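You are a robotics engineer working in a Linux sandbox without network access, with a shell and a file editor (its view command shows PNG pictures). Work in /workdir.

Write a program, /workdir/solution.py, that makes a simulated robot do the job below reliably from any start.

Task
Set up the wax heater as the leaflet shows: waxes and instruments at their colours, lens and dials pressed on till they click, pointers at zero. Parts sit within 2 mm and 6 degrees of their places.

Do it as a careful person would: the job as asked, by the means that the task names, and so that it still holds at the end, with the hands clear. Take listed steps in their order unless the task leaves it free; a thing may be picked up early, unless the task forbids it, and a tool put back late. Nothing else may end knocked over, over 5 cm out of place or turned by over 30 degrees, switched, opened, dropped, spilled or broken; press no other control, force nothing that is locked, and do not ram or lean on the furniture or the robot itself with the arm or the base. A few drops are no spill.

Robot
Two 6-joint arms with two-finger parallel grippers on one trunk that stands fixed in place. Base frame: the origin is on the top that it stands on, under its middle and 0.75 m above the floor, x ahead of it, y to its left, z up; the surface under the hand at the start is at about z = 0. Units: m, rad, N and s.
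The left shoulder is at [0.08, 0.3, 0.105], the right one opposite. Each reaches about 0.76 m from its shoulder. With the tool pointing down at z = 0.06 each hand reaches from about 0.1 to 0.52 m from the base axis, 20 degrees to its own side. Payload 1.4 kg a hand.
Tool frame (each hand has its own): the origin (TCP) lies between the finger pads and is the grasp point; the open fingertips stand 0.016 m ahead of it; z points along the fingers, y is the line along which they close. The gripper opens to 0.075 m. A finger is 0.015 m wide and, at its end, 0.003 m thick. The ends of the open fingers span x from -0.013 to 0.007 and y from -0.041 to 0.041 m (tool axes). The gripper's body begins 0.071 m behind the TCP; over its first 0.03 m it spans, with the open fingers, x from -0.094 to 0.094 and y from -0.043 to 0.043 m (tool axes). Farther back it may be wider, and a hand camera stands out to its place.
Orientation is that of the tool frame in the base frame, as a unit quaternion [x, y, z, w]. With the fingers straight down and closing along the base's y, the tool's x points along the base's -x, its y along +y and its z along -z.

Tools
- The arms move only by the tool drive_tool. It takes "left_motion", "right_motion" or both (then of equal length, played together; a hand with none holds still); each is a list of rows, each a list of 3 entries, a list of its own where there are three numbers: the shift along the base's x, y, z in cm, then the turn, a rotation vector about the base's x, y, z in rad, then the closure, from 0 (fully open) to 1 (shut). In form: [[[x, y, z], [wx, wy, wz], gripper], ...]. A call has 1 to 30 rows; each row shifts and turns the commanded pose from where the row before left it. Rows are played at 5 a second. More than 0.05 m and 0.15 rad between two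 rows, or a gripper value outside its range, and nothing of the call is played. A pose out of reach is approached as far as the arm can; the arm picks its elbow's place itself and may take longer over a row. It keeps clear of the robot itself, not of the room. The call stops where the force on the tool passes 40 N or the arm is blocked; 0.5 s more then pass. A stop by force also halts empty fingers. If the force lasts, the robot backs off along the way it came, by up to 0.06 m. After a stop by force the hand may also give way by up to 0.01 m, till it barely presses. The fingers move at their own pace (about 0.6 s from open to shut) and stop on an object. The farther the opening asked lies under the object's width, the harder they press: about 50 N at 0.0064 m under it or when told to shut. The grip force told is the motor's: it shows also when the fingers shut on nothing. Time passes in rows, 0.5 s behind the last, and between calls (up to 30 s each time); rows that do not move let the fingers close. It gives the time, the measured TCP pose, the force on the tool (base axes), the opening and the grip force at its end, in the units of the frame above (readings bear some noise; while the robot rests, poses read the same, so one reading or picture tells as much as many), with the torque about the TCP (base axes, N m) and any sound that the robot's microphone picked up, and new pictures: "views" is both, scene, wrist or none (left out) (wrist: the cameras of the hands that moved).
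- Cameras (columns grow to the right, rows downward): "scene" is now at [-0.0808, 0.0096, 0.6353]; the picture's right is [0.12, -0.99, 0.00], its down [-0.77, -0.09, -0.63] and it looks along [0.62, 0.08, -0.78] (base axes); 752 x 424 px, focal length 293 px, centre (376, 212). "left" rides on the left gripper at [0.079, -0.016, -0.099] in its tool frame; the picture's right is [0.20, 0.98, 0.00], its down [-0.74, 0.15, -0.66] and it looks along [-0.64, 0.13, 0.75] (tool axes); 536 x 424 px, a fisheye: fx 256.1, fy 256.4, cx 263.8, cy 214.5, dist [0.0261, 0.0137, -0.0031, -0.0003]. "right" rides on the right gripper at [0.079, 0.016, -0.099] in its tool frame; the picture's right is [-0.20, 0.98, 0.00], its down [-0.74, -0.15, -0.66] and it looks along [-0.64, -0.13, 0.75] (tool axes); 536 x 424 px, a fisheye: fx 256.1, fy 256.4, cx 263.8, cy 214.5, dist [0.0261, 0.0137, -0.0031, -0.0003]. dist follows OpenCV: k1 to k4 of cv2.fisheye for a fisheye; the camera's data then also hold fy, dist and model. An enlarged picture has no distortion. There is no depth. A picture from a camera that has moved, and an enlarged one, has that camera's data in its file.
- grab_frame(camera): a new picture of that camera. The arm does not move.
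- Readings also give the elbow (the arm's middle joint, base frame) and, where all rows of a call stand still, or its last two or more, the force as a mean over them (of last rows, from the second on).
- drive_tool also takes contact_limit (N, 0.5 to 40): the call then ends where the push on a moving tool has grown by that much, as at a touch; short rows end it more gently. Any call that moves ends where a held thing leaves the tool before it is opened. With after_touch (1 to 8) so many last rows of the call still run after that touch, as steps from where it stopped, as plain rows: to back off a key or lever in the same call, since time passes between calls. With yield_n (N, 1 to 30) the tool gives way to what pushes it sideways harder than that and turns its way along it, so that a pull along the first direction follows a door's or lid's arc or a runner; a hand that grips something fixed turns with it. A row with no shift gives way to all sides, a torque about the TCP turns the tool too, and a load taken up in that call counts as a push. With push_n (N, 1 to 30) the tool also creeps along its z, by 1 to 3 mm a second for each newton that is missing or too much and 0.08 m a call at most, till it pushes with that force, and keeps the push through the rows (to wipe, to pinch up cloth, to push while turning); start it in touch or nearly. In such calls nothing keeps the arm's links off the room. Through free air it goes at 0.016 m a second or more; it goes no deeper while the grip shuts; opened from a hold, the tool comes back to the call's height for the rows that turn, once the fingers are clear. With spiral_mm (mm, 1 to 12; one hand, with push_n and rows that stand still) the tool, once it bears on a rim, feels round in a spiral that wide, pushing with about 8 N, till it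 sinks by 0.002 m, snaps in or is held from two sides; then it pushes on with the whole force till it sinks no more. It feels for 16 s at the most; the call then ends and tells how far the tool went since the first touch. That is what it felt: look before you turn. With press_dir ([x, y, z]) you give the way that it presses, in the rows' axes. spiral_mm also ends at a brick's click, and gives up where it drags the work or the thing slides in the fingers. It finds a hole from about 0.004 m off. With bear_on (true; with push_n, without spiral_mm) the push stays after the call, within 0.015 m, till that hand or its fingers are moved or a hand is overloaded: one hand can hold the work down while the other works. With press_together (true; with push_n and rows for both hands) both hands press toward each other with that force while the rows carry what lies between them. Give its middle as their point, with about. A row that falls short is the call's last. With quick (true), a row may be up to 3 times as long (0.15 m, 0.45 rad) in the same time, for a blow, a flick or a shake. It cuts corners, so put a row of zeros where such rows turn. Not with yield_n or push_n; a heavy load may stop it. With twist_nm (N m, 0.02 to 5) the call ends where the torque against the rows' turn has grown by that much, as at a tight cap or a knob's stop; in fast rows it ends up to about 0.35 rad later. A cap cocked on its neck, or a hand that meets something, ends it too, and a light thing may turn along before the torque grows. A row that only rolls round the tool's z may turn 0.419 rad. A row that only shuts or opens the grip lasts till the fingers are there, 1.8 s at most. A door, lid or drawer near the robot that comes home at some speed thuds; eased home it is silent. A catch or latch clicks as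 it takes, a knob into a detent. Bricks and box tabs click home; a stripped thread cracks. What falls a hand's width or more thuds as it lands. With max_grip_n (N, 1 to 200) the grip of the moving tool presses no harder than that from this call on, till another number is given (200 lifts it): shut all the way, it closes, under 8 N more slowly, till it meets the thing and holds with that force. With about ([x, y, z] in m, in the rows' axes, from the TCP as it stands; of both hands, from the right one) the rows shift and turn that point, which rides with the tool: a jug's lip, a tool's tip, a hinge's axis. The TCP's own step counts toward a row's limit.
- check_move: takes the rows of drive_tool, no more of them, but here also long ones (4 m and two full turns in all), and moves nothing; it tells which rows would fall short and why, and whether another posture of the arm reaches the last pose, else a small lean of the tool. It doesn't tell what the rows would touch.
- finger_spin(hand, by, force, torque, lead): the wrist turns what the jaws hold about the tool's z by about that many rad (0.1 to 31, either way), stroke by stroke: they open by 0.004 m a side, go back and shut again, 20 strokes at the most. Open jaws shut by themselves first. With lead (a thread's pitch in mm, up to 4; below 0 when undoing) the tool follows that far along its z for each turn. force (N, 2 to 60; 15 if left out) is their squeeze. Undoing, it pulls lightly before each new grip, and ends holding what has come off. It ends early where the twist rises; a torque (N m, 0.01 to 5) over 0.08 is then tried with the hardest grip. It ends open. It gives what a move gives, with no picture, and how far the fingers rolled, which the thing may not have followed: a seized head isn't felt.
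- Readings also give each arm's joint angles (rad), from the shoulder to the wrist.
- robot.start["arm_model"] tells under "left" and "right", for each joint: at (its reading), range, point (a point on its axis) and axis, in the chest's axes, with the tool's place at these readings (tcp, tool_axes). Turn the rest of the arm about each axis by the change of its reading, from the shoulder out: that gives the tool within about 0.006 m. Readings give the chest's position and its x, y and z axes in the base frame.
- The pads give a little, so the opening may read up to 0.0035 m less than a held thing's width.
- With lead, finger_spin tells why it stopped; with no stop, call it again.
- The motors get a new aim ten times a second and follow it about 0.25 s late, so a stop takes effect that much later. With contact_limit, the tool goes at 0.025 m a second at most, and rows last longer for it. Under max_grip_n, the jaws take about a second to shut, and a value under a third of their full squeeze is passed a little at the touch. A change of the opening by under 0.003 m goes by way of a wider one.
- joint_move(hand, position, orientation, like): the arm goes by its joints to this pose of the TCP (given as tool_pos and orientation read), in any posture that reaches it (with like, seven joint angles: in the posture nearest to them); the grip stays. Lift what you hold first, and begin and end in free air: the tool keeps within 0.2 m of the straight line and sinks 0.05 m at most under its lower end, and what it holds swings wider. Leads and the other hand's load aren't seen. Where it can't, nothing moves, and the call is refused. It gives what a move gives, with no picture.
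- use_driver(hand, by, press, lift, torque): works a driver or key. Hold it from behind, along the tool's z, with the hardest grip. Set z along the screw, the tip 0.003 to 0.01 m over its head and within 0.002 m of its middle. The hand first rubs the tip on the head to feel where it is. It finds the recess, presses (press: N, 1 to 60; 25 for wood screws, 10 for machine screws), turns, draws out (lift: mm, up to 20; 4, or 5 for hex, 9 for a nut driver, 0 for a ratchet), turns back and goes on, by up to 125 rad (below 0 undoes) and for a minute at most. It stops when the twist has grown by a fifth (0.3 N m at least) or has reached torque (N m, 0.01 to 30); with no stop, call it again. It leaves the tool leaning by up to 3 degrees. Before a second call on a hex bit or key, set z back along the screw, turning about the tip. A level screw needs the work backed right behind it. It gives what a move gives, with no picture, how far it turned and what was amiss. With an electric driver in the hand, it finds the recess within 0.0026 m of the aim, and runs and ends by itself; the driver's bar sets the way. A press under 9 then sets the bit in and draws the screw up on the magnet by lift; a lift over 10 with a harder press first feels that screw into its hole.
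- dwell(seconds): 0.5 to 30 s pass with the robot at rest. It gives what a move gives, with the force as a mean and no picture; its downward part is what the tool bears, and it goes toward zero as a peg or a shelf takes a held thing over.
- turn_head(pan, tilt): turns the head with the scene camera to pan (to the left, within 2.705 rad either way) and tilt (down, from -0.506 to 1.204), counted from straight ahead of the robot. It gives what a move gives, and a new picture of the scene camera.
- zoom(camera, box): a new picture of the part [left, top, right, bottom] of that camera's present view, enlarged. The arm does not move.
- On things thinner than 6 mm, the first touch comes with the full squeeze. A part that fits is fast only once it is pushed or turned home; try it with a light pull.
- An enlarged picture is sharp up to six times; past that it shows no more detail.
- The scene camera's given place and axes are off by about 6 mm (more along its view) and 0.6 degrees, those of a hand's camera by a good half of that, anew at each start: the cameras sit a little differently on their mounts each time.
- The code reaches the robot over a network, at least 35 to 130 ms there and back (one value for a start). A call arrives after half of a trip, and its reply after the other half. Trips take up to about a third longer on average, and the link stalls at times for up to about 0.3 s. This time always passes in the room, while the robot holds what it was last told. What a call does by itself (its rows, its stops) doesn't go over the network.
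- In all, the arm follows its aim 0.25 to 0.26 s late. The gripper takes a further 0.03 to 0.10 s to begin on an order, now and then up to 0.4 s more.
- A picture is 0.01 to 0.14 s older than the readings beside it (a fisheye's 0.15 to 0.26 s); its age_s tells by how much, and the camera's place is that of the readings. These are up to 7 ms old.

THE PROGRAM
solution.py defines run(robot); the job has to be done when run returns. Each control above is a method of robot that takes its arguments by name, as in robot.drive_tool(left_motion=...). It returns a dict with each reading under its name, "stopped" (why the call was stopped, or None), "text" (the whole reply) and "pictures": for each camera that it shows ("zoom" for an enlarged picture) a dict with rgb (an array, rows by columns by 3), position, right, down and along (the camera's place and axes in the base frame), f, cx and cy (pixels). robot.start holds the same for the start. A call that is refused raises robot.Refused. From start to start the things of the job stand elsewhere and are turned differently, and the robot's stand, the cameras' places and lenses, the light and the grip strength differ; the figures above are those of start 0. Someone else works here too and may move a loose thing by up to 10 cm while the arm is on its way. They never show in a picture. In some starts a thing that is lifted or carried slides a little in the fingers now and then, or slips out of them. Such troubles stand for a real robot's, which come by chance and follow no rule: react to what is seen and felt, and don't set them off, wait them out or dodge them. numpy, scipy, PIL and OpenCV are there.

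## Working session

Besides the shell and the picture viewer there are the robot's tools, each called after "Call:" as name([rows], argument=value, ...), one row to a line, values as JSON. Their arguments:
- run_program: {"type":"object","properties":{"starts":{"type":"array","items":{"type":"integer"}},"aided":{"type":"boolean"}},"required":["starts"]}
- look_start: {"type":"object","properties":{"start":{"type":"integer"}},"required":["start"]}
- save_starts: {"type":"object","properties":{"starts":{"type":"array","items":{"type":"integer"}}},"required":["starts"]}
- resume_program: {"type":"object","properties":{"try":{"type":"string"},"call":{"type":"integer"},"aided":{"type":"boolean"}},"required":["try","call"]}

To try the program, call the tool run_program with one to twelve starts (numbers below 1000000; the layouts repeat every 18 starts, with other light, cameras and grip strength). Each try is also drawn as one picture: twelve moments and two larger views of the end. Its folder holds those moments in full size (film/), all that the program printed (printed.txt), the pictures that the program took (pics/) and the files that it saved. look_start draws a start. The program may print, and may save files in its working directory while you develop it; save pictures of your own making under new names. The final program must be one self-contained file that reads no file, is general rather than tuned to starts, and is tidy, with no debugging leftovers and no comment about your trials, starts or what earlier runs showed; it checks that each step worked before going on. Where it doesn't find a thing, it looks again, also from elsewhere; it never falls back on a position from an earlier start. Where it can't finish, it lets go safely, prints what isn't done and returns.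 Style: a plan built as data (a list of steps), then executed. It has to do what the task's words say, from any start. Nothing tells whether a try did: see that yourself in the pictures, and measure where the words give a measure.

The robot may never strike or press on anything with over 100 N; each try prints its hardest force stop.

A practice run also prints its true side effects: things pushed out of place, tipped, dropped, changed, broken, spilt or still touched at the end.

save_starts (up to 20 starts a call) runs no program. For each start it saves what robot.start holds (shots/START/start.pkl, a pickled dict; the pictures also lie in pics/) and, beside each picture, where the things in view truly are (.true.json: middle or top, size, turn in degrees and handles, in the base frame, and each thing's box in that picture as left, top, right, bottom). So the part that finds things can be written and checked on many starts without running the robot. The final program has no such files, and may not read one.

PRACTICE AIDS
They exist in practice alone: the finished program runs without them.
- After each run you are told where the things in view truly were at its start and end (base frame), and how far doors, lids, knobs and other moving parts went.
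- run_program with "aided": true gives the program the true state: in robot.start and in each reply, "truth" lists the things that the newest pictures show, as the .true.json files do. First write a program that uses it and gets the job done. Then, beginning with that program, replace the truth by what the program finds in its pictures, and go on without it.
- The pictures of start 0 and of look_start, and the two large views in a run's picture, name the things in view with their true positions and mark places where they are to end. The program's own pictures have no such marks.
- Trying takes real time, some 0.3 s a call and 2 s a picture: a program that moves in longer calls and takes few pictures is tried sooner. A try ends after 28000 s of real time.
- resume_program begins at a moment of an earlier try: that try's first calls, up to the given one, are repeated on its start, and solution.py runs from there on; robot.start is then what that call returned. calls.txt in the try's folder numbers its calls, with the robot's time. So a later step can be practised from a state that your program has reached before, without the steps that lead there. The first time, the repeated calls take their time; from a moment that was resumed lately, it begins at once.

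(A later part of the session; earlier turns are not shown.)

Call:
run_program(starts=[117,120,122,113,108,110,119,123,125])

```text
start 117: the program ran to its end; ended at 999 s after 623 calls; force stops 0; side effects: none; picture: runs/031_start117/film.png
truly, at the start (base frame, m): wax heater middle [0.357, -0.131, 0.028], turned -90.0 degrees; steel wax pot middle [0.411, 0.279, 0.024], turned -14.0 degrees; red wax plug middle [0.524, 0.158, 0.013], turned 75.0 degrees; clear pot lid middle [0.27, 0.122, 0.02], turned -164.0 degrees; steel wax pot middle [0.232, 0.327, 0.019], turned 158.0 degrees; pink wax plug middle [0.24, -0.041, 0.013], turned 56.0 degrees; clear pot lid middle [0.218, -0.113, 0.012], turned 74.0 degrees; steel wax pot middle [0.434, 0.134, 0.027], turned 14.0 degrees; blue wax plug middle [0.474, -0.088, 0.013], turned -159.0 degrees; clear pot lid middle [0.123, 0.162, 0.012], turned 148.0 degrees; steel wax pot middle [0.22, 0.25, 0.024], turned 96.0 degrees; green wax plug middle [0.52, 0.253, 0.013], turned 93.0 degrees; clear pot lid middle [0.206, -0.193, 0.012], turned 161.0 degrees; instrument stand middle [0.424, -0.582, 0.021], turned -155.0 degrees; orange waxing instrument middle [0.458, -0.445, 0.062], turned -91.0 degrees; purple waxing instrument middle [0.456, -0.515, 0.062], turned -91.0 degrees
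truly, at the end (base frame, m): wax heater middle [0.357, -0.131, 0.028], turned -90.0 degrees; steel wax pot middle [0.36, -0.105, 0.043], turned -95.0 degrees; red wax plug middle [0.36, -0.053, 0.041], turned 178.0 degrees; clear pot lid middle [0.36, -0.104, 0.068], turned 165.0 degrees; steel wax pot middle [0.36, -0.157, 0.043], turned 82.0 degrees; pink wax plug middle [0.36, -0.104, 0.041], turned -19.0 degrees; clear pot lid middle [0.361, -0.054, 0.068], turned -153.0 degrees; steel wax pot middle [0.361, -0.053, 0.043], turned -17.0 degrees; blue wax plug middle [0.358, -0.157, 0.041], turned 156.0 degrees; clear pot lid middle [0.359, -0.156, 0.068], turned 88.0 degrees; steel wax pot middle [0.36, -0.208, 0.043], turned -1.0 degrees; green wax plug middle [0.359, -0.209, 0.041], turned -109.0 degrees; clear pot lid middle [0.36, -0.208, 0.068], turned -7.0 degrees; instrument stand middle [0.41, -0.132, 0.061], turned -90.0 degrees; orange waxing instrument middle [0.41, -0.095, 0.106], turned -32.0 degrees; purple waxing instrument middle [0.41, -0.132, 0.106], turned 28.0 degrees
Setback: no pot where it was seen
The wax heater is set up.

start 120: the program ran to its end; ended at 1118 s after 718 calls; force stops 0; side effects: none; picture: runs/031_start120/film.png
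truly, at the start (base frame, m): wax heater middle [0.345, -0.129, 0.028], turned -86.0 degrees; steel wax pot middle [0.162, 0.207, 0.019], turned -19.0 degrees; red wax plug middle [0.354, 0.24, 0.021], turned -21.0 degrees; clear pot lid middle [0.349, 0.359, 0.012], turned 86.0 degrees; steel wax pot middle [0.275, 0.113, 0.027], turned 36.0 degrees; pink wax plug middle [0.578, 0.139, 0.013], turned 100.0 degrees; clear pot lid middle [0.19, -0.006, 0.012], turned 2.0 degrees; steel wax pot middle [0.152, 0.273, 0.019], turned -155.0 degrees; blue wax plug middle [0.232, -0.207, 0.013], turned -17.0 degrees; clear pot lid middle [0.279, 0.179, 0.02], turned -172.0 degrees; steel wax pot middle [0.475, -0.047, 0.019], turned 159.0 degrees; green wax plug middle [0.548, 0.203, 0.013], turned -19.0 degrees; clear pot lid middle [0.453, 0.344, 0.012], turned 155.0 degrees; instrument stand middle [0.347, -0.345, 0.023], turned -103.0 degrees; orange waxing instrument middle [0.453, -0.396, 0.062], turned -86.0 degrees; purple waxing instrument middle [0.458, -0.466, 0.062], turned -86.0 degrees
truly, at the end (base frame, m): wax heater middle [0.345, -0.129, 0.028], turned -86.0 degrees; steel wax pot middle [0.35, -0.155, 0.043], turned -60.0 degrees; red wax plug middle [0.342, -0.051, 0.041], turned -49.0 degrees; clear pot lid middle [0.35, -0.155, 0.068], turned -30.0 degrees; steel wax pot middle [0.345, -0.104, 0.043], turned 25.0 degrees; pink wax plug middle [0.346, -0.104, 0.041], turned 59.0 degrees; clear pot lid middle [0.342, -0.05, 0.068], turned 8.0 degrees; steel wax pot middle [0.353, -0.207, 0.043], turned 149.0 degrees; clear pot lid middle [0.345, -0.104, 0.068], turned 147.0 degrees; steel wax pot middle [0.342, -0.051, 0.043], turned 178.0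 degrees; green wax plug middle [0.353, -0.206, 0.041], turned -122.0 degrees; clear pot lid middle [0.353, -0.207, 0.068], turned 26.0 degrees; instrument stand middle [0.397, -0.126, 0.061], turned -86.0 degrees; orange waxing instrument middle [0.394, -0.089, 0.106], turned -37.0 degrees; purple waxing instrument middle [0.396, -0.126, 0.106], turned -52.0 degrees; teal waxing instrument middle [0.4, -0.161, 0.106], turned -66.0 degrees
Setback: out of reach
Setback: no plug where it was seen
The wax heater is set up.

start 122: the program ran to its end; ended at 1039 s after 622 calls; force stops 0; side effects: none; picture: runs/031_start122/film.png
truly, at the start (base frame, m): wax heater middle [0.385, -0.232, 0.028], turned -83.0 degrees; steel wax pot middle [0.272, 0.02, 0.027], turned 116.0 degrees; red wax plug middle [0.474, 0.067, 0.021], turned -150.0 degrees; clear pot lid middle [0.161, -0.066, 0.012], turned -166.0 degrees; steel wax pot middle [0.09, 0.127, 0.019], turned 174.0 degrees; pink wax plug middle [0.409, 0.227, 0.013], turned -74.0 degrees; clear pot lid middle [0.183, 0.003, 0.012], turned -147.0 degrees; steel wax pot middle [0.47, -0.051, 0.027], turned 78.0 degrees; blue wax plug middle [0.223, -0.244, 0.013], turned 95.0 degrees; clear pot lid middle [0.172, 0.181, 0.012], turned 166.0 degrees; steel wax pot middle [0.128, -0.142, 0.019], turned -80.0 degrees; green wax plug middle [0.308, 0.084, 0.021], turned -90.0 degrees; clear pot lid middle [0.551, 0.095, 0.012], turned -57.0 degrees; instrument stand middle [0.446, -0.649, 0.022], turned -39.0 degrees; orange waxing instrument middle [0.459, -0.516, 0.062], turned -90.0 degrees; purple waxing instrument middle [0.459, -0.586, 0.062], turned -90.0 degrees
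truly, at the end (base frame, m): wax heater middle [0.385, -0.232, 0.028], turned -83.0 degrees; steel wax pot middle [0.385, -0.207, 0.043], turned 78.0 degrees; red wax plug middle [0.378, -0.154, 0.041], turned -38.0 degrees; clear pot lid middle [0.378, -0.155, 0.068], turned -159.0 degrees; steel wax pot middle [0.397, -0.31, 0.043], turned 91.0 degrees; pink wax plug middle [0.383, -0.206, 0.041], turned -24.0 degrees; clear pot lid middle [0.385, -0.207, 0.068], turned -153.0 degrees; steel wax pot middle [0.378, -0.155, 0.043], turned 68.0 degrees; blue wax plug middle [0.39, -0.258, 0.041], turned 41.0 degrees; clear pot lid middle [0.391, -0.258, 0.068], turned 97.0 degrees; steel wax pot middle [0.39, -0.258, 0.043], turned 137.0 degrees; green wax plug middle [0.396, -0.309, 0.041], turned -12.0 degrees; clear pot lid middle [0.396, -0.31, 0.068], turned -5.0 degrees; instrument stand middle [0.436, -0.226, 0.061], turned -83.0 degrees; orange waxing instrument middle [0.432, -0.19, 0.106], turned -39.0 degrees; purple waxing instrument middle [0.437, -0.226, 0.106], turned -53.0 degrees
Setback: the plug is not in the hand
Setback: no plug where it was seen
The wax heater is set up.

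start 113: the program ran to its end; ended at 1062 s after 620 calls; force stops 0; side effects: none; picture: runs/031_start113/film.png
truly, at the start (base frame, m): wax heater middle [0.35, -0.142, 0.028], turned -94.0 degrees; steel wax pot middle [0.472, -0.186, 0.019], turned -70.0 degrees; red wax plug middle [0.31, 0.245, 0.021], turned 135.0 degrees; clear pot lid middle [0.298, 0.35, 0.012], turned 74.0 degrees; steel wax pot middle [0.317, 0.012, 0.027], turned 113.0 degrees; pink wax plug middle [0.518, 0.175, 0.013], turned 90.0 degrees; clear pot lid middle [0.16, -0.111, 0.012], turned 147.0 degrees; steel wax pot middle [0.103, 0.114, 0.019], turned 35.0 degrees; blue wax plug middle [0.521, 0.221, 0.013], turned 85.0 degrees; clear pot lid middle [0.186, 0.167, 0.012], turned -71.0 degrees; steel wax pot middle [0.408, 0.19, 0.027], turned 40.0 degrees; green wax plug middle [0.218, -0.115, 0.013], turned -2.0 degrees; clear pot lid middle [0.38, 0.279, 0.016], turned 78.0 degrees; instrument stand middle [0.478, -0.574, 0.011], turned 172.0 degrees; orange waxing instrument middle [0.455, -0.41, 0.062], turned -90.0 degrees; purple waxing instrument middle [0.455, -0.48, 0.062], turned -90.0 degrees
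truly, at the end (base frame, m): wax heater middle [0.35, -0.142, 0.028], turned -94.0 degrees; steel wax pot middle [0.354, -0.116, 0.043], turned -44.0 degrees; red wax plug middle [0.358, -0.065, 0.041], turned -124.0 degrees; clear pot lid middle [0.351, -0.168, 0.068], turned -49.0 degrees; steel wax pot middle [0.358, -0.065, 0.043], turned 109.0 degrees; pink wax plug middle [0.355, -0.117, 0.041], turned -89.0 degrees; clear pot lid middle [0.357, -0.065, 0.068], turned -95.0 degrees; steel wax pot middle [0.351, -0.168, 0.043], turned -32.0 degrees; clear pot lid middle [0.354, -0.115, 0.068], turned 120.0 degrees; steel wax pot middle [0.347, -0.221, 0.043], turned 123.0 degrees; clear pot lid middle [0.346, -0.222, 0.068], turned -13.0 degrees; instrument stand middle [0.402, -0.146, 0.061], turned -94.0 degrees; orange waxing instrument middle [0.404, -0.11, 0.106], turned -49.0 degrees; purple waxing instrument middle [0.402, -0.146, 0.106], turned 18.0 degrees; teal waxing instrument middle [0.399, -0.182, 0.106], turned -79.0 degrees; heater dial middle [0.302, -0.069, 0.054], turned -94.0 degrees
The wax heater is set up.

start 108: the program ran to its end; ended at 858 s after 513 calls; force stops 0; side effects: none; picture: runs/031_start108/film.png
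truly, at the start (base frame, m): wax heater middle [0.368, 0.068, 0.028], turned -92.0 degrees; steel wax pot middle [0.55, 0.464, 0.019], turned -121.0 degrees; red wax plug middle [0.139, 0.2, 0.013], turned -113.0 degrees; clear pot lid middle [0.538, 0.358, 0.012], turned 107.0 degrees; steel wax pot middle [0.291, 0.277, 0.027], turned -174.0 degrees; pink wax plug middle [0.45, 0.45, 0.021], turned -88.0 degrees; clear pot lid middle [0.352, 0.512, 0.012], turned 170.0 degrees; steel wax pot middle [0.452, 0.278, 0.027], turned 165.0 degrees; blue wax plug middle [0.284, 0.482, 0.017], turned 132.0 degrees; clear pot lid middle [0.157, 0.117, 0.012], turned 74.0 degrees; steel wax pot middle [0.205, 0.01, 0.019], turned 44.0 degrees; green wax plug middle [0.078, 0.464, 0.013], turned 28.0 degrees; clear pot lid middle [0.34, 0.365, 0.02], turned -93.0 degrees; instrument stand middle [0.495, -0.398, 0.015], turned -129.0 degrees; orange waxing instrument middle [0.455, -0.21, 0.062], turned -90.0 degrees; purple waxing instrument middle [0.455, -0.28, 0.062], turned -90.0 degrees
truly, at the end (base frame, m): wax heater middle [0.368, 0.068, 0.028], turned -92.0 degrees; steel wax pot middle [0.368, -0.01, 0.043], turned 178.0 degrees; red wax plug middle [0.371, 0.146, 0.041], turned -145.0 degrees; clear pot lid middle [0.37, 0.043, 0.068], turned 60.0 degrees; steel wax pot middle [0.372, 0.147, 0.043], turned -116.0 degrees; pink wax plug middle [0.37, 0.094, 0.041], turned -134.0 degrees; clear pot lid middle [0.368, -0.009, 0.068], turned -42.0 degrees; steel wax pot middle [0.37, 0.043, 0.043], turned 120.0 degrees; blue wax plug middle [0.369, 0.043, 0.041], turned 10.0 degrees; clear pot lid middle [0.372, 0.147, 0.068], turned -33.0 degrees; steel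 wax pot middle [0.371, 0.094, 0.043], turned 57.0 degrees; green wax plug middle [0.367, -0.009, 0.041], turned 102.0 degrees; clear pot lid middle [0.37, 0.094, 0.068], turned -170.0 degrees; instrument stand middle [0.419, 0.068, 0.061], turned -91.0 degrees; orange waxing instrument middle [0.42, 0.104, 0.106], turned -76.0 degrees; purple waxing instrument middle [0.419, 0.067, 0.106], turned -69.0 degrees
Setback: no pot where it was seen
The wax heater is set up.

start 110: the program ran to its end; ended at 967 s after 608 calls; force stops 0; side effects: none; picture: runs/031_start110/film.png
truly, at the start (base frame, m): wax heater middle [0.333, -0.142, 0.028], turned -96.0 degrees; steel wax pot middle [0.349, 0.133, 0.027], turned -100.0 degrees; red wax plug middle [0.165, 0.291, 0.013], turned -168.0 degrees; clear pot lid middle [0.158, -0.127, 0.012], turned -59.0 degrees; steel wax pot middle [0.152, 0.185, 0.019], turned 106.0 degrees; pink wax plug middle [0.2, 0.079, 0.013], turned 91.0 degrees; clear pot lid middle [0.323, 0.056, 0.02], turned -18.0 degrees; steel wax pot middle [0.282, 0.227, 0.027], turned -81.0 degrees; blue wax plug middle [0.462, -0.111, 0.013], turned -37.0 degrees; clear pot lid middle [0.395, 0.327, 0.012], turned 29.0 degrees; steel wax pot middle [0.416, 0.085, 0.027], turned -53.0 degrees; green wax plug middle [0.077, 0.028, 0.013], turned -56.0 degrees; clear pot lid middle [0.543, 0.231, 0.012], turned -11.0 degrees; instrument stand middle [0.186, -0.489, 0.015], turned -83.0 degrees; orange waxing instrument middle [0.455, -0.41, 0.062], turned -90.0 degrees; purple waxing instrument middle [0.455, -0.48, 0.062], turned -90.0 degrees
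truly, at the end (base frame, m): wax heater middle [0.333, -0.142, 0.028], turned -96.0 degrees; steel wax pot middle [0.338, -0.116, 0.043], turned -120.0 degrees; red wax plug middle [0.343, -0.064, 0.041], turned -40.0 degrees; clear pot lid middle [0.339, -0.116, 0.068], turned 131.0 degrees; steel wax pot middle [0.333, -0.168, 0.043], turned 55.0 degrees; pink wax plug middle [0.339, -0.116, 0.041], turned -76.0 degrees; clear pot lid middle [0.343, -0.064, 0.068], turned -24.0 degrees; steel wax pot middle [0.328, -0.22, 0.043], turned -117.0 degrees; blue wax plug middle [0.332, -0.168, 0.041], turned -88.0 degrees; clear pot lid middle [0.333, -0.168, 0.068], turned 68.0 degrees; steel wax pot middle [0.343, -0.064, 0.043], turned -42.0 degrees; green wax plug middle [0.328, -0.221, 0.041], turned -153.0 degrees; clear pot lid middle [0.328, -0.22, 0.068], turned -122.0 degrees; instrument stand middle [0.385, -0.148, 0.061], turned -96.0 degrees; orange waxing instrument middle [0.389, -0.111, 0.106], turned -35.0 degrees; purple waxing instrument middle [0.385, -0.148, 0.106], turned 24.0 degrees
Setback: stopped in row 9 (right hand): the held thing left the tool; the commanded pose is now the measured one
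The wax heater is set up.

start 119: the program ran to its end; ended at 910 s after 581 calls; force stops 0; side effects: none; picture: runs/031_start119/film.png
truly, at the start (base frame, m): wax heater middle [0.365, -0.035, 0.028], turned -90.0 degrees; steel wax pot middle [0.16, 0.281, 0.019], turned -59.0 degrees; red wax plug middle [0.367, 0.178, 0.021], turned 101.0 degrees; clear pot lid middle [0.273, 0.428, 0.012], turned 52.0 degrees; steel wax pot middle [0.216, 0.207, 0.023], turned 79.0 degrees; pink wax plug middle [0.202, 0.288, 0.013], turned 85.0 degrees; clear pot lid middle [0.301, 0.289, 0.02], turned 162.0 degrees; steel wax pot middle [0.411, 0.247, 0.027], turned -84.0 degrees; blue wax plug middle [0.63, 0.198, 0.013], turned -21.0 degrees; clear pot lid middle [0.372, 0.361, 0.02], turned 126.0 degrees; steel wax pot middle [0.444, 0.347, 0.027], turned -41.0 degrees; green wax plug middle [0.492, 0.066, 0.013], turned -118.0 degrees; clear pot lid middle [0.229, 0.103, 0.015], turned 124.0 degrees; instrument stand middle [0.182, -0.08, 0.015], turned 48.0 degrees; orange waxing instrument middle [0.455, -0.31, 0.062], turned -90.0 degrees; teal waxing instrument middle [0.455, -0.24, 0.062], turned -90.0 degrees
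truly, at the end (base frame, m): wax heater middle [0.365, -0.035, 0.028], turned -90.0 degrees; steel wax pot middle [0.367, -0.061, 0.043], turned 110.0 degrees; red wax plug middle [0.368, 0.043, 0.041], turned 71.0 degrees; clear pot lid middle [0.367, -0.114, 0.068], turned -97.0 degrees; steel wax pot middle [0.368, -0.01, 0.043], turned 146.0 degrees; pink wax plug middle [0.367, -0.009, 0.041], turned -11.0 degrees; clear pot lid middle [0.367, -0.01, 0.068], turned 87.0 degrees; steel wax pot middle [0.368, 0.042, 0.043], turned 36.0 degrees; blue wax plug middle [0.368, -0.061, 0.041], turned 68.0 degrees; clear pot lid middle [0.368, -0.062, 0.068], turned -159.0 degrees; steel wax pot middle [0.367, -0.114, 0.043], turned 26.0 degrees; green wax plug middle [0.367, -0.112, 0.041], turned -103.0 degrees; clear pot lid middle [0.367, 0.042, 0.068], turned -177.0 degrees; instrument stand middle [0.417, -0.035, 0.061], turned -90.0 degrees; orange waxing instrument middle [0.418, 0.001, 0.106], turned -31.0 degrees; purple waxing instrument middle [0.417, -0.034, 0.106], turned 15.0 degrees
The wax heater is set up.

start 123: the program ran to its end; ended at 1174 s after 715 calls; force stops 0; side effects: none; picture: runs/031_start123/film.png
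truly, at the start (base frame, m): wax heater middle [0.399, 0.067, 0.028], turned -83.0 degrees; steel wax pot middle [0.506, 0.376, 0.023], turned -59.0 degrees; red wax plug middle [0.334, 0.5, 0.013], turned -2.0 degrees; clear pot lid middle [0.279, 0.553, 0.012], turned -70.0 degrees; steel wax pot middle [0.268, 0.421, 0.027], turned -37.0 degrees; pink wax plug middle [0.455, 0.277, 0.021], turned 42.0 degrees; clear pot lid middle [0.43, 0.46, 0.02], turned 25.0 degrees; steel wax pot middle [0.144, 0.222, 0.019], turned -79.0 degrees; blue wax plug middle [0.448, 0.226, 0.021], turned 47.0 degrees; clear pot lid middle [0.185, 0.295, 0.012], turned 90.0 degrees; steel wax pot middle [0.199, 0.391, 0.019], turned -127.0 degrees; green wax plug middle [0.326, 0.405, 0.021], turned 145.0 degrees; clear pot lid middle [0.242, 0.005, 0.012], turned -92.0 degrees; instrument stand middle [0.216, -0.3, 0.021], turned -36.0 degrees; orange waxing instrument middle [0.455, -0.21, 0.062], turned -90.0 degrees; purple waxing instrument middle [0.455, -0.28, 0.062], turned -90.0 degrees
truly, at the end (base frame, m): wax heater middle [0.398, 0.067, 0.028], turned -83.0 degrees; steel wax pot middle [0.41, -0.01, 0.043], turned -179.0 degrees; red wax plug middle [0.39, 0.143, 0.041], turned 84.0 degrees; clear pot lid middle [0.411, -0.01, 0.068], turned 29.0 degrees; steel wax pot middle [0.398, 0.093, 0.043], turned -89.0 degrees; pink wax plug middle [0.397, 0.093, 0.041], turned 146.0 degrees; clear pot lid middle [0.403, 0.042, 0.068], turned -12.0 degrees; steel wax pot middle [0.39, 0.144, 0.043], turned -101.0 degrees; blue wax plug middle [0.403, 0.043, 0.041], turned 56.0 degrees; clear pot lid middle [0.398, 0.093, 0.068], turned 23.0 degrees; steel wax pot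 middle [0.404, 0.041, 0.043], turned 46.0 degrees; green wax plug middle [0.411, -0.011, 0.041], turned 125.0 degrees; clear pot lid middle [0.39, 0.143, 0.068], turned -69.0 degrees; instrument stand middle [0.451, 0.073, 0.061], turned -83.0 degrees; orange waxing instrument middle [0.446, 0.108, 0.106], turned -23.0 degrees; purple waxing instrument middle [0.451, 0.073, 0.106], turned 22.0 degrees
The wax heater is set up.

start 125: the program ran to its end; ended at 1004 s after 613 calls; force stops 0; side effects: none; picture: runs/031_start125/film.png
truly, at the start (base frame, m): wax heater middle [0.401, 0.164, 0.028], turned -88.0 degrees; steel wax pot middle [0.124, 0.416, 0.019], turned 140.0 degrees; red wax plug middle [0.566, 0.447, 0.013], turned 63.0 degrees; clear pot lid middle [0.534, 0.558, 0.012], turned -107.0 degrees; steel wax pot middle [0.298, 0.455, 0.027], turned -80.0 degrees; pink wax plug middle [0.244, 0.403, 0.021], turned -14.0 degrees; clear pot lid middle [0.47, 0.401, 0.02], turned 73.0 degrees; steel wax pot middle [0.281, 0.335, 0.027], turned -62.0 degrees; blue wax plug middle [0.205, 0.125, 0.013], turned 132.0 degrees; clear pot lid middle [0.167, 0.49, 0.012], turned -148.0 degrees; steel wax pot middle [0.4, 0.669, 0.019], turned -23.0 degrees; green wax plug middle [0.378, 0.319, 0.021], turned 129.0 degrees; clear pot lid middle [0.161, 0.6, 0.012], turned -167.0 degrees; instrument stand middle [0.378, -0.147, 0.023], turned -90.0 degrees; orange waxing instrument middle [0.455, -0.11, 0.062], turned -90.0 degrees; purple waxing instrument middle [0.455, -0.18, 0.062], turned -90.0 degrees
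truly, at the end (base frame, m): wax heater middle [0.344, 0.147, 0.028], turned -87.0 degrees; steel wax pot middle [0.348, 0.121, 0.043], turned -145.0 degrees; clear pot lid middle [0.349, 0.12, 0.068], turned -164.0 degrees; steel wax pot middle [0.346, 0.173, 0.043], turned 12.0 degrees; pink wax plug middle [0.345, 0.173, 0.041], turned -176.0 degrees; clear pot lid middle [0.343, 0.225, 0.068], turned -179.0 degrees; steel wax pot middle [0.342, 0.225, 0.043], turned 31.0 degrees; clear pot lid middle [0.346, 0.174, 0.068], turned 20.0 degrees; steel wax pot middle [0.351, 0.069, 0.043], turned 24.0 degrees; green wax plug middle [0.351, 0.07, 0.041], turned 102.0 degrees; clear pot lid middle [0.351, 0.069, 0.068], turned 91.0 degrees; instrument stand middle [0.2, 0.18, 0.015], turned -89.0 degrees; orange waxing instrument middle [0.455, -0.11, 0.062], turned -90.0 degrees; purple waxing instrument middle [0.455, -0.18, 0.062], turned -90.0 degrees; teal waxing instrument middle [0.455, -0.04, 0.062], turned -90.0 degrees; heater dial middle [0.287, 0.214, 0.054], turned -87.0 degrees
Setback: the heater is not where it was
Setback: the heater is not where it was
Setback: no pot where it was seen
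Setback: the heater is not where it was
Setback: the heater is not where it was
Setback: the heater is not where it was
Setback: the heater is not where it was
Setback: the heater is not where it was
Setback: the heater is not where it was
Setback: the heater is not where it was
Setback: the heater is not where it was
Setback: the heater is not where it was
Setback: the heater is not where it was
Stopped: gave up on the stand in its frame
Not done: stand in its frame, orange instrument in its ring, purple instrument in its ring, teal instrument in its ring
```

```bash
cd /workdir && cat src/sight.py
```

```text
# ---------------------------------------------------------------- looking
def in_axes(R, info):
    turn = np.kron(np.eye(2), R)
    return turn @ info @ turn.T


def moved_by(kind, pose, before):
    """How far a part's outline has gone between two poses."""
    if kind.is_round and kind is not DIAL:
        return np.linalg.norm(pose @ kind.middle - before @ kind.middle) + kind.radius * np.linalg.norm(pose.up - before.up)
    return np.linalg.norm(pose @ kind.hull - before @ kind.hull, axis=1).max()


def fit_hold(view, kind, hold):
    """The best fit of a part that the fingers took at hold, and in which it may have slid or turned since."""
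    doubt = np.diag(np.array([0.0015, 0.0004, 0.001, 0.01, 0.004 if kind is LENS else 0.015 if kind in INSTRUMENTS else 0.05, 0.01]) ** 2)
    doubt[3:, 3:] += np.outer(hold.up, hold.up) * 0.1 * (kind is DIAL)
    view.mask = None if kind in INSTRUMENTS else view.mask
    fit, info, expected = Fit(view, kind.whole), in_axes(view.tool.R, np.linalg.inv(doubt)), view.tool @ hold
    scale = fit.scale(expected.p)

    def attempts(poses, reach, keep):
        found = sorted((fit.search(pose, info, reach * scale, 4) for pose in poses), key=lambda f: -f[1])
        starts = [pose for pose, _ in found[:keep]]
        starts = [pointed(view, pose) for pose in starts] if kind is DIAL else starts
        return [copy.copy(fit).run(pose, info, 0.001 * scale) for pose in starts]

    def merit(found):
        return found.score - 2 * max(0, found.score - found.cover - 0.17) - 0.09 * np.tanh(moved_by(kind, found.pose, expected) / 0.008)

    ray = unit(expected.p - view.p)
    fits = [copy.copy(fit).run(expected, info, 0.002 * scale)] + attempts([expected], 0.003, 1)
    fits += attempts([expected.moved(ray * d) for d in (-0.002, 0.002)], 0.004, 2)
    if max(map(merit, fits)) < 0.75:
        pivot = Pose(Z * (TIP - 0.006))
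        turns = np.arange(-5, 6) * 0.15 if kind is not LENS else [0]
        fits += attempts([view.tool @ pivot.moved(Z * d, Y * a) @ pivot.inv @ hold for a in turns for d in (-0.004, 0, 0.004)], 0.008, 8)
    return max(fits, key=merit)


class Watcher(Mover):
    """Keeps the room's picture true. loss: where a part was last lost from sight or from the hand; gaze: the head's pan and tilt;
    sweeps: how many searches in a row have left something missing."""
    loss, gaze, sweeps = None, None, 0

    def start_up(self):
        def lifted(arm):
            d = arm.tool().p - foot(arm.hand)
            return [arm.solve(polar(arm.hand, 0.3, np.arctan2(d[1], d[0]), 0.2, 0.44)), arm.solve(polar(arm.hand, 0.25, 0, 0.28, 0.8)), self.parked(arm)]

        self.check(self.link.drive({arm: lifted(arm) for arm in self.arms}))
        for closure in (0.8, 0.0):
            for arm in self.arms:
                arm.closure = closure
            self.link.drive({arm: [arm.motors(arm.command)] for arm in self.arms}, rest=2)
            for arm in self.arms:
                arm.find_fingers()
        self.survey()
        for arm in self.arms:
            self.calibrate(arm)
        self.sweep(STOCK)

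    def panorama(self, gaze):
        """The head camera's view, pieced together from enlarged tiles."""
        whole, tiles = View(self.link.call('turn_head', pan=gaze[0], tilt=gaze[1])['pictures']['scene']), []
        size = np.array(whole.rgb.shape[1::-1])
        for centre in [(u, v) for v in (-0.235, 0.215) for u in (-0.76, 0, 0.76)]:
            box = np.clip([whole.c + whole.f * (centre + s * size / 1800) for s in (-1, 1)], 0, size)
            tiles.append(View(self.link.call('zoom', camera='scene', box=box.ravel().tolist())['pictures']['zoom']))
        return stitch(tiles, 900)

    def survey(self):
        """Looks over the table with the head's camera."""
        self.park()
        room, arms = self.room, [b for arm in self.arms for b in bones(arm.hand, arm.motors() + arm.zero)]
        for gaze in [self.gaze] if self.gaze else [(0.0, 1.1), (0.0, 1.0), (0.25, 1.05), (-0.25, 1.05)]:
            view = self.panorama(gaze)
            if chart_room(view, room, arms):
                self.gaze = gaze
                break
        else:
            raise Trouble('the heater is not in sight')
        found = find_loose(view, room, room.unfitted(), arms, 0.001, (0.36, 0.0), (0.38, 0.9), self.loss is not None)
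        for part in found:
            part.is_surveyed = True
        for part in room.loose:
            part.score = min(part.score, SURE + 0.05 * part.is_checked)
        room.loose = distinct(found + room.loose, room.unfitted(), view.p)
        room.holders = room.holders or [Solid(Pose([*p.pose.p[:2], MAT]), (0.009, 0.009, 0.018), True) for p in found if p.kind in INSTRUMENTS]
        say('survey', room.heater.p * 1000, ' '.join('%s:%.2f(%.0f,%.0f,%.1f)' % (p.kind.name[:4], p.score, *p.middle[:2] * 1000, p.pose.up[2]) for p in room.loose))

    def look_at(self, point, first=None, slant=0.0):
        """Takes a hand, best the first one, to where its camera sees point well; gives that arm, or None."""
        options = [(cost - (arm is self.busy) - 5 * (arm is first), arm, tools[i]) for arm in self.arms
                   for tools, costs in [viewpoints(arm, point, self.room, 6, slant)] for i, cost in enumerate(costs) if cost < 30]
        for _, arm, tool in sorted(options, key=lambda option: option[0]):
            path = self.way(arm, arm.solve(tool))
            if path:
                self.check(arm.follow(path, rest=2))
                return arm
        return None

    def is_there(self, part, first=None):
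        """Looks at a part from the side; forgets it if it is not there."""
        arm = self.look_at(part.middle, first, 0.5)
        if arm and self.locate(arm, part, 0.42):
            return True
        self.room.loose.remove(part)
        self.room.ghosts.append(part)
        return False

    def sweep(self, kinds):
        """Checks doubtful finds with the hands' cameras and searches while parts of these kinds are missing: first where
        a part was lost, then where the head's camera cannot see, then all over the table."""
        room = self.room
        points = np.array([(x, y, 0.01) for x in np.arange(-0.06, 0.68, 0.02) for y in np.arange(-0.8, 0.8, 0.02)])
        screens = BASES + [heater_body(room.heater)] + room.fitted(room.heater)
        is_open = np.min([s.distance(points) for s in BASES + room.sides + room.leaflet], 0) > 0.01
        points = points[is_open & (np.min([np.linalg.norm(points - foot(hand), axis=1) for hand in SIDE], 0) < 0.66)]
        on_deck = heater_body(room.heater).distance(points) < 0
        need = 0.1 + np.any([s.hides(points, room.eye.p, 0.012) for s in screens + BASE_PLATES], 0) * ~on_deck
        if self.loss is not None:
            need += 4 * np.exp(-np.linalg.norm((points - self.loss)[:, :2], axis=1) / 0.08)
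        points[on_deck, 2] += DECK
        apart = np.linalg.norm(points[:, None] - points, axis=2)
        for _ in range(20):
            for part in [part for part in room.loose if room.doubts(part)]:
                self.is_there(part)
            if not (room.lacks(kinds) and need.any()):
                break
            i = ((apart < 0.09) @ need * (0.5 + (need > 0))).argmax()
            arm = self.look_at(points[i], slant=self.sweeps % 3 * 0.3)
            need[apart[i] < (0.03 if arm else 0.09)] = 0
            if arm:
                view, known = arm.picture(points[i], 0.14), [s for part in room.loose for s in part.solids()]
                found = find_loose(view, room, room.missing(), known, 0.002, points[i, :2], (0.16, 0.16), self.loss is not None)
                room.loose = distinct(found, room.unfitted(), view.p, room.loose)
                need[(apart[i] < 0.13) & view.shows(points, view.project(points)) & ~np.any([s.hides(points, view.p) for s in screens], 0)] = 0
                say('sweep', points[i] * 1000, ' '.join('%s:%.2f(%.0f,%.0f,%.1f)' % (p.kind.name[:4], p.score, *p.middle[:2] * 1000, p.pose.up[2]) for p in found))
        self.sweeps = (self.sweeps + 1) * room.lacks(kinds)

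    def see_heater(self, arm, point, reach=0.01, is_datum=False):
        """The heater's pose as this arm's camera finds it, with the picture."""
        room = self.room
        view = arm.picture(point, 0.13 if is_datum else 0.1)
        for solid in self.held.part.kind.solids(view.tool @ self.held.hold) if self.held else ():
            view.paint(view.mask, solid.corners(), 3)
        fit = refind_heater(view, room, reach)
        if fit.score < 0.65:
            wide = refind_heater(view, room, 0.11)
            fit = wide if wide.score > fit.score + 0.1 else fit
        say('  heater', fit.score, fit.seen, fit.pose.minus(room.heater) * 1000)
        keep('fit', arm.hand, -1, fit.pose, Pose(view.p, view.R), fit.score)
        is_unmoved = np.linalg.norm(fit.pose.minus(room.heater) * [1, 1, 1, 0.15, 0.15, 0.15]) < 0.008
        if fit.score < (0.4 if is_unmoved else 0.65) or fit.pose.up[2] < 0.98:
            raise Trouble('the heater is not where it was')
        if is_datum:
            return arm.learn(fit, room.heater, spread(0.0002, 0.001), True), view
        heater = arm.learn(fit, flat(fit.pose), spread((1, 1, 0.0003), (0.002, 0.002, 1)))
        room.heater = flat(heater)
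        return heater, view

    def calibrate(self, arm):
        """Looks at the heater from the stations that tell most of how the arm truly stands."""
        room, casts = self.room, []
        deck, known = room.heater @ (Z * DECK), np.eye(6) / 0.05 ** 2
        tools, costs = viewpoints(arm, deck, room, 150)
        gains = [J.T @ spread(0.001, 0.004) @ J / (1 + 0.3 * (cost - costs[0])) ** 2
                 for q, cost in zip(arm.solve(tools), costs) for J in [jacobian(arm.hand, q, deck)]]
        for _ in range(5):
            i = np.argmax([np.linalg.slogdet(known + gain)[1] for gain in gains]) if arm.sightings else 0
            gain, gains[i] = gains[i], 0 * gains[i]
            try:
                self.travel(arm, arm.solve(tools[i]))
                heater, view = self.see_heater(arm, deck, 0.02 if arm.sightings else 0.06, True)
            except Trouble:
                tools, gains = tools[1:], gains[1:]
                continue
            known += gain
            casts.append(table_cast(view, deck[:2], (0.2, 0.2), [heater_body(heater)] + room.mats + room.leaflet + BASES))
            arm.cast = np.median(casts, 0)
        say('calibrated', arm.hand, arm.zero * 1000, (arm.base @ Pose(foot(arm.hand))).minus(Pose(foot(arm.hand))) * 1000, arm.datum * 1000, arm.cast)

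    def see_mats(self, view, point, screens):
        """Sets the edges of the mats near point right by this view."""
        for mat in self.room.mats:
            fit = Fit(view, MatShape(mat.pose.inv @ point, 0.06), screens)
            fit.run(mat.pose, spread((0.008, 0.008, 1e-4), (1e-3, 1e-3, 0.005)), 0.014 * fit.scale(point))
            if fit.score > 0.6 + 14 * np.linalg.norm(fit.pose.p - mat.pose.p):
                say('  mat', fit.score, fit.pose.minus(mat.pose) * 1000)
                mat.pose = flat(fit.pose)

    def locate(self, arm, part, least=0.5):
        """Finds the part anew in the hand's camera; tells whether it shows with that score at least."""
        kind, room, before = part.kind, self.room, part.pose
        view = arm.picture(part.middle, 0.03 + kind.radius)
        screens = [heater_body(room.heater)] * int(part.middle[2] < DECK) + BASES + room.fitted(room.heater)
        screens += [s for other in room.loose if other is not part for s in other.solids()]
        self.see_mats(view, part.middle, screens + part.solids())
        fit = fit_resting(view, kind, [before], 0.025, room, screens, 0.003)
        if fit.score < 0.8 or kind in PLUGS + [LENS]:
            point = fit.pose @ kind.middle if fit.score > 0.4 else part.middle
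            others = [find_at(view, kind, point, room, screens, upright, 0.003) for upright in (True, False)]
            fit = max([fit] + [f for f in others if f.score > fit.score + 0.02], key=lambda f: f.score)
        say('  locate', kind.name, fit.score, (fit.pose @ kind.middle - part.middle) * 1000, fit.pose.up[2], fit.is_level)
        keep('locate', arm.hand, list(STOCK).index(kind), fit.pose, Pose(view.p, view.R), fit.score)
        if fit.score < least:
            return False
        pose, middle = fit.pose, fit.pose @ kind.middle
        if fit.is_level:
            across = 0.002 if part.is_surveyed and np.linalg.norm(middle - before @ kind.middle) < 0.022 else 1
            known = kind.resting(before @ kind.middle if across < 1 else middle, kind.settled(pose.R), fit.under)
            pose = arm.learn(fit, known, spread((across, across, 0.001), (0.02, 0.02, 1)))
        if fit.is_level or (pose @ kind.hull)[:, 2].min() < fit.under + 0.006 < DECK:
            pose = kind.seen_resting(view.p, pose @ kind.middle, kind.settled(pose.R) if fit.is_level else pose.R, fit.under)
        part.pose, part.score = pose, fit.score
        self.see_mats(view, part.middle, screens + part.solids())
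        part.is_surveyed, part.is_checked = False, True
        keep('located', arm.hand, list(STOCK).index(kind), part.pose)
        return True

    def see_hold(self):
        """Finds how the part sits in the hand."""
        move = self.held
        arm, kind = move.arm, move.part.kind
        if not self.holds():
            raise Trouble(f'the {kind.name} is not in the hand')
        view = arm.picture(arm.tool() @ move.hold @ kind.middle, 0.008 + kind.radius)
        fit = fit_hold(view, kind, move.taken)
        hold = view.tool.inv @ fit.pose
        say('  hold', fit.score, hold.minus(move.taken) * 1000, arm.reading('grip_width') * 1000)
        keep('hold', arm.hand, list(STOCK).index(kind), hold, Pose(view.p, view.R), view.tool, fit.score, move.taken)
        if fit.score > 0.4:
            move.hold, move.taken = hold, hold if moved_by(kind, hold, move.taken) > 0.004 else move.taken

    def see_wax(self, place):
        """How far a wax's top lies off its place, which is given in the heater's axes."""
        point = self.room.heater @ place * [1, 1, 0] + Z * DECK
        is_over = self.busy is not None and np.linalg.norm((self.busy.tool().p - point)[:2]) < 0.03
        for slant in (None, 0.2, 0.45)[not is_over:]:
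            arm = self.busy if slant is None else self.look_at(point, slant=slant)
            self.check(arm is None and 'no way to see the heater')
            heater, view = self.see_heater(arm, point)
            top = heater @ Pose(place)
            view.mask |= 1 - view.paint(view.blank(), top @ circle(Z * WAX_DEPTH, 0.0148, 32, 0)[:, :3])
            fit = Fit(view, WaxTop).near([top], 0.003, spread((0.003, 0.003, 0.0001), 0.003), 2)
            say('  wax', fit.score, fit.seen, (fit.pose.p - top.p) * 1000, np.degrees(np.arccos(unit(view.p - top.p)[2])))
            keep('wax', arm.hand, -2, fit.pose, Pose(view.p, view.R), fit.score, top, fit.seen)
            if fit.score > 0.7 and fit.seen > 0.5:
                return (fit.pose.p - top.p) * [1, 1, 0]
        raise Trouble('the wax does not show')

    def see_seat(self, arm, step, heater):
        """Whether the hand's camera shows the step's part in its seat; if not, the part where it shows near by, or None."""
        kind, seat = step.kind, heater @ step.seat
        view = arm.picture(seat @ kind.middle, 0.014 + kind.radius)
        screens = [heater_body(heater.moved(-Z * 0.0005))] + [Solid(heater @ TRIM[0].pose, TRIM[0].half)] * (kind is STAND)
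        screens += [s for s in self.room.fitted(heater, step) if kind is STAND or s.distance(seat @ kind.middle) > 0.012]
        if kind in PLUGS:
            top = seat @ np.vstack([circle(Z * kind.height, r, 16, 0)[:, :3] for r in (0.003, 0.007, 0.01)])
            rim = seat.inv @ (top + (view.p - top) * (WAX_DEPTH / (view.p - top)[:, 2:]))
            top = top[(np.hypot(rim[:, 0], rim[:, 1]) < 0.014) & view.shows(top, view.project(top))]
            share = has_colour(chroma_of(sample(view.blurred(2), view.project(top)[None])[0]) - view.cast, kind.colour, 0.6).mean() if len(top) else 0
            say('  seated', step.name, len(top), share)
            return share > 0.6, None
        ray, info = unit(seat @ kind.middle - view.p), spread(0.002, 0.03)
        info[:3, :3] += np.outer(ray, ray) / 0.0007 ** 2
        fit = fit_part(view, kind, [seat], 0.002, info, screens)
        aside, turn = np.linalg.norm(np.cross(fit.pose @ kind.middle - seat @ kind.middle, ray)), seat.R.T @ fit.pose.minus(seat)[3:]
        say('  seated', step.name, fit.score, fit.seen, aside * 1000, turn * 100)
        keep('inspect', arm.hand, list(STOCK).index(kind), seat, Pose(view.p, view.R), fit.pose)
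        play = 1.5 if kind in INSTRUMENTS else 1
        is_level = np.linalg.norm(turn[:2] / (0.11, 0.033 if kind is STAND else 0.11)) < play
        if fit.score > 0.55 / play and aside < 0.0035 * play and is_level and abs(turn[2]) < 0.07:
            return True, None
        turns = [Z * 0] + [rot(Z * a) @ X * 0.2 for a in np.arange(6) * np.pi / 3]
        poses = [seat.moved(Z * up, turn) for up in (0.003, step.entry) for turn in turns]
        fit = fit_part(view, kind, poses, 0.012, spread(0.006, 0.15), screens, 4)
        say('  askew', fit.score, (seat.inv @ fit.pose).minus(Pose(Z * 0)) * 1000)
        return False, Part(kind, fit.pose, fit.score) if fit.score * min(1, 0.3 + purity(fit, kind)) > 0.6 else None

    def review(self, steps, arm=None):
        """Takes in which of these steps' parts are in their seats. What seems not to be is looked at again from elsewhere."""
        room, found = self.room, {}
        for slant in (None, 0.5, 0.25)[arm is None:]:
            point = np.mean([room.heater @ step.seat.p for step in steps], 0) * [1, 1, 0] + Z * DECK
            arm = arm if slant is None else self.look_at(point, slant=slant)
            self.check(arm is None and 'no way to see the heater')
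            heater, _ = self.see_heater(arm, point)
            for step in list(steps):
                is_seated, part = self.see_seat(arm, step, heater)
                found[step] = part or found.get(step)
                if is_seated:
                    steps = [other for other in steps if other is not step]
                    room.done += [step] * (step not in room.done)
            if not steps:
                return
        for step in steps:
            if step in room.done and not room.is_under_lid(step):
                room.done.remove(step)
                self.loss = room.heater @ step.seat.p
            if found[step] and room.missing()[step.kind] > 0:
                room.loose.append(found[step])
```

```bash
cd /workdir && grep -n -E "STEP|TROUBLE" runs/031_start125/out.txt | head -80; ls runs/031_start125
```

```text
19:[39] STEP pot in the red well 84.5
29:[51] TROUBLE the heater is not where it was
30:[51] STEP pot in the red well 104
33:[54] TROUBLE the heater is not where it was
34:[54] STEP pot in the red well 106
36:[60] STEP pot in the red well 116
40:[66] TROUBLE no pot where it was seen
41:[66] STEP pot in the red well 124
48:[87] STEP pot in the red well 181
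63:[109] STEP pot in the pink well 216
80:[132] STEP pot in the blue well 254
97:[160] STEP pot in the green well 292
116:[185] STEP red wax in its pot 337
136:[213] STEP red wax in its pot 392
139:[214] STEP pink wax in its pot 392
160:[244] STEP pink wax in its pot 436
163:[245] STEP blue wax in its pot 436
182:[269] STEP blue wax in its pot 474
185:[270] STEP green wax in its pot 474
206:[296] STEP green wax in its pot 514
209:[297] STEP lid on the red wax 514
225:[317] STEP lid on the pink wax 552
241:[344] STEP lid on the blue wax 594
257:[365] STEP lid on the green wax 630
274:[388] STEP lens on the lamp 676
289:[415] STEP left dial at zero 709
315:[448] STEP right dial at zero 754
336:[475] STEP stand in its frame 797
346:[489] TROUBLE the heater is not where it was
347:[490] STEP stand in its frame 833
350:[493] TROUBLE the heater is not where it was
351:[494] STEP stand in its frame 837
353:[501] STEP stand in its frame 846
360:[517] TROUBLE the heater is not where it was
361:[517] STEP stand in its frame 870
364:[520] TROUBLE the heater is not where it was
365:[520] STEP stand in its frame 872
367:[527] STEP stand in its frame 883
375:[544] TROUBLE the heater is not where it was
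376:[545] STEP stand in its frame 910
379:[548] TROUBLE the heater is not where it was
380:[549] STEP stand in its frame 913
382:[556] STEP stand in its frame 922
389:[572] TROUBLE the heater is not where it was
390:[572] STEP stand in its frame 946
393:[575] TROUBLE the heater is not where it was
394:[575] STEP stand in its frame 948
396:[582] STEP stand in its frame 958
404:[599] TROUBLE the heater is not where it was
405:[600] STEP stand in its frame 986
408:[603] TROUBLE the heater is not where it was
calls.txt
film
film.png
kept.pkl
log.pkl
out.txt
pics
printed.txt
solution.py
```

```bash
cd /workdir && sed -n 1,64p runs/031_start125/out.txt | cut -c1-330; sed -n 336,372p runs/031_start125/out.txt | cut -c1-250
```

```text
[3] fingers left 0.897 [ 2.4 -1.6 -0.3  0.2  0.3  0.1]
[4] fingers right 0.88 [-3.7 -3.7  2.3  0.5 -0.3  0.4]
[6] fingers left 0.855 [ 1.6 -1.4  0.8  0.3  0.4  0.2]
[7] fingers right 0.871 [-4.  -3.7  2.8  0.5 -0.2  0.3]
[14] survey [401.2 163.8   0. ] stan:0.92(379,-147,1.0) inst:0.98(455,-110,1.0) inst:0.97(455,-180,1.0) inst:0.96(455,-40,1.0) lens:0.95(102,-42,1.0) plug:0.92(566,447,1.0) dial:0.89(284,-285,1.0) plug:0.88(244,403,1.0) plug:0.86(205,126,1.0) pot:0.86(281,335,1.0) pot:0.85(298,455,1.0) plug:0.82(378,319,1.0) lid:0.81(533,558,1.0
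[16]   heater 0.88 0.978 [  4.7  -3.2   1.1 -11.2 -13.7 -19.9]
[18]   heater 0.857 1 [-1.7  0.2 -1.   4.8 10.3  7. ]
[20]   heater 0.911 0.916 [-0.3 -0.4  0.1 -1.  -2.7 -1.2]
[22]   heater 0.764 0.978 [ 0.5 -1.5 -0.  -4.3 -0.7  4.5]
[24]   heater 0.915 0.767 [-55.5 -17.3   1.6  -2.9  -2.2  18.6]
[24] calibrated left [ 1.1 14.7 -6.7  9.1 -0.3 19. ] [ 0.5  1.8  1.2  3.3 -5.8 -0. ] [ 0.3 -0.4  0.5] [-0. -0.]
[27]   heater 0.913 0.966 [-60.8 -13.6   0.7   5.2   4.6  48. ]
[29]   heater 0.87 0.978 [ -8.8  -7.2   1.    6.6  -9.4 -17.8]
[31]   heater 0.949 0.996 [ -5.9   2.2   3.2   5.9  -7.4 -10.3]
[33]   heater 0.938 0.953 [ -7.9  -4.    2.7   4.8 -10.6 -17.6]
[35]   heater 0.95 1 [ -5.8  -8.6  -1.1  -3.6   0.9 -15.9]
[35] calibrated right [-108.6   15.9    5.9  -23.   -15.3  -43.3] [  7.7  34.5   9.6 -11.    5.7  -1.1] [ -6.2  -4.3 -12.9] [ 0. -0.]
[39] sweep [100. 400.  10.] pot:0.70(122,420,1.0)
[39] STEP pot in the red well 84.5
[39]  move left 1.69 last [281.4 334.9   8.6] 36 [0, 0]
[43]   mat 0.886 [-1.   1.1 -0.   0.  -0.  -1.5]
[43]   locate pot 0.89 [-1.6  1.1  0.4] 1 True
[43]   mat 0.875 [ 0.5 -0.6  0.  -0.   0.  -0.3]
[45]   settle [-0.1  0.9  0.8]
[46]   settle [ 0.4 -0.4  0.1]
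[47]   gripped 34.8 17.8
[50]   hold 0.895 [ 0.6  0.1 -1.1 -6.4  1.8  0. ] 34.8
[51]   heater 0.476 0.606 [-48.2 -11.5   4.3  23.  -35.   50. ]
[51] TROUBLE the heater is not where it was
[51] STEP pot in the red well 104
[53]   hold 0.892 [ 0.6  0.1 -1.  -5.9  1.9  0. ] 34.8
[54]   heater 0.243 0.504 [ -8.9  -3.5   1.1  26.9 144.6   4.9]
[54] TROUBLE the heater is not where it was
[54] STEP pot in the red well 106
[56]   hold 0.899 [ -1.3   0.   -2.3  -2.  -56.6  -0.1] 35.1
[60] STEP pot in the red well 116
[60]  move left 2.06 last [297.1 189.    0. ] 36 [10, 10]
[63]   locate pot 0.0811 [24.5  6.1  8.8] -0.015 True
[66]   locate pot 0.253 [ 20.5 -11.1  10.7] 0.0149 True
[66] TROUBLE no pot where it was seen
[66] STEP pot in the red well 124
[75] survey [344.4 147.3   0. ] stan:0.93(379,-147,1.0) inst:0.97(455,-110,1.0) inst:0.97(455,-40,1.0) inst:0.96(455,-180,1.0) lens:0.95(102,-42,1.0) plug:0.92(566,447,1.0) plug:0.89(244,403,1.0) dial:0.89(284,-285,1.0) plug:0.88(205,126,1.0) plug:0.85(378,319,1.0) pot:0.85(299,455,1.0) lid:0.81(533,558,1.0) lid:0.80(161,601,1.0
[77]   locate pot 0.934 [0.4 0.8 5.6] 1 True
[80]   locate pot 0.854 [-1.4 -0.6 -0. ] 1 True
[83]   locate pot 0.186 [ 3.7  8.2 -8.7] -0.0268 True
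[85] sweep [300. 220.  56.] pot:0.63(296,185,0.9)
[87]   locate pot 0.824 [ 0.8  0.6 -2.5] 0.971 False
[87] STEP pot in the red well 181
[87]  move left 2.33 last [294.3 181.4  52.3] 36 [5, 10]
[90]   locate pot 0.801 [ 2.1  2.  -2.1] 0.971 False
[92]   settle [ 0.4 -0.7  0. ]
[93]   gripped 35.1 17.4
[98]   hold 0.912 [ 0.1 -0.3 -0.7  7.8 -0.4  1.4] 35.1
[99]   heater 0.863 0.57 [ 0.5 -1.5  0.8 -4.5  4.5  0.9]
[100]   settle [ 1.3 -0.7  0.3]
[101]   heater 0.845 0.559 [-0.1 -0.3  0.7 -4.4  1.8 -3.1]
[102]   settle [-0.1  0.   0.6]
[102]   down [-0.1  0.2 24.4  6.7  4.3 -0.4] [0.6, 0.1, -0.4] 
[103]   down [ 0.2  0.5 15.8  5.2 -2.6  1.7] [1.2, 0.6, 0.2] 
[104]   down [-0.4 -0.2 -0.2  5.4 -2.8  0.3] [0.2, 1.4, 4.5] 
[108]   heater 0.878 0.636 [-0.6 -0.6  0.4 -0.5  1.6 -1.2]
[109]   seated pot in the red well 0.867 0.807 0.263 [-0.2 -0.1  0. ]
[109] STEP pot in the pink well 216
[109]  move left 1.63 last [298.5 455.6   8.2] 36 [0, 0]
[475] STEP stand in its frame 797
[475]  move left 5.46 last [ 379.3 -147.1    7.1] 22 [30, 29]
[479]   locate stand 0.725 [ 0.5 -0.8  2. ] 0.999 True
[479]  move left 6.09 last [ 379.2 -148.9    8. ] 22 [29, 29]
[481]   locate stand 0.74 [1.  2.  1.4] 0.999 True
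[483]   settle [ 0.7 -0.8  0.5]
[484]   settle [-0.4 -0.   1. ]
[485]   gripped 21.8 18.7
[488]   hold 0.649 [ 0.2 -0.3  0.  19.3 -9.6 12.4] 21.8
[489]   heater 0.642 0.614 [-45.4   3.3  32.5 248.1  54.8  -1.5]
[489] TROUBLE the heater is not where it was
[490] STEP stand in its frame 833
[492]   hold 0.64 [ 0.4 -0.3 -0.2 14.4 -8.3 13.8] 21.8
[493]   heater 0.309 0.665 [  7.9  -0.8   4.8 -15.3 -80.6  36.1]
[493] TROUBLE the heater is not where it was
[494] STEP stand in its frame 837
[497]   hold 0.577 [  0.1   0.1   0.2   5.6 -10.4  18.7] 21.8
[501] STEP stand in its frame 846
[502]  move left 1.83 last [199.7 180.4   0. ] 22 [19, 19]
[506]   locate stand 0.719 [ 0.7 -0.7 -0.3] 1 True
[511]   settle [-0.3  0.5 -0. ]
[512]   gripped 21.8 17.9
[516]   hold 0.755 [-0.6 -0.  -0.5 -0.   2.  11.1] 21.8
[517]   heater 0.414 0.502 [-39.6 -14.8  13.4  80.   40.2 -22.7]
[517] TROUBLE the heater is not where it was
[517] STEP stand in its frame 870
[519]   hold 0.756 [-0.5 -0.  -0.6  0.4  3.9 11.2] 21.8
[520]   heater 0.409 0.504 [-39.8 -15.   13.7  77.3  39.  -23. ]
[520] TROUBLE the heater is not where it was
[520] STEP stand in its frame 872
[523]   hold 0.748 [-0.8 -0.1 -0.4  0.8 -0.9 11.7] 21.8
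[527] STEP stand in its frame 883
[528]  move left 4.35 last [201.5 179.1   0. ] 22 [0, 0]
[532]   locate stand 0.827 [ 0.6  0.7 -1.6] 0.999 True
[537]   settle [-1.   1.  -1.6]
[538]   settle [ 0.2  0.1 -0.8]
[539]   gripped 21.8 18.9
```

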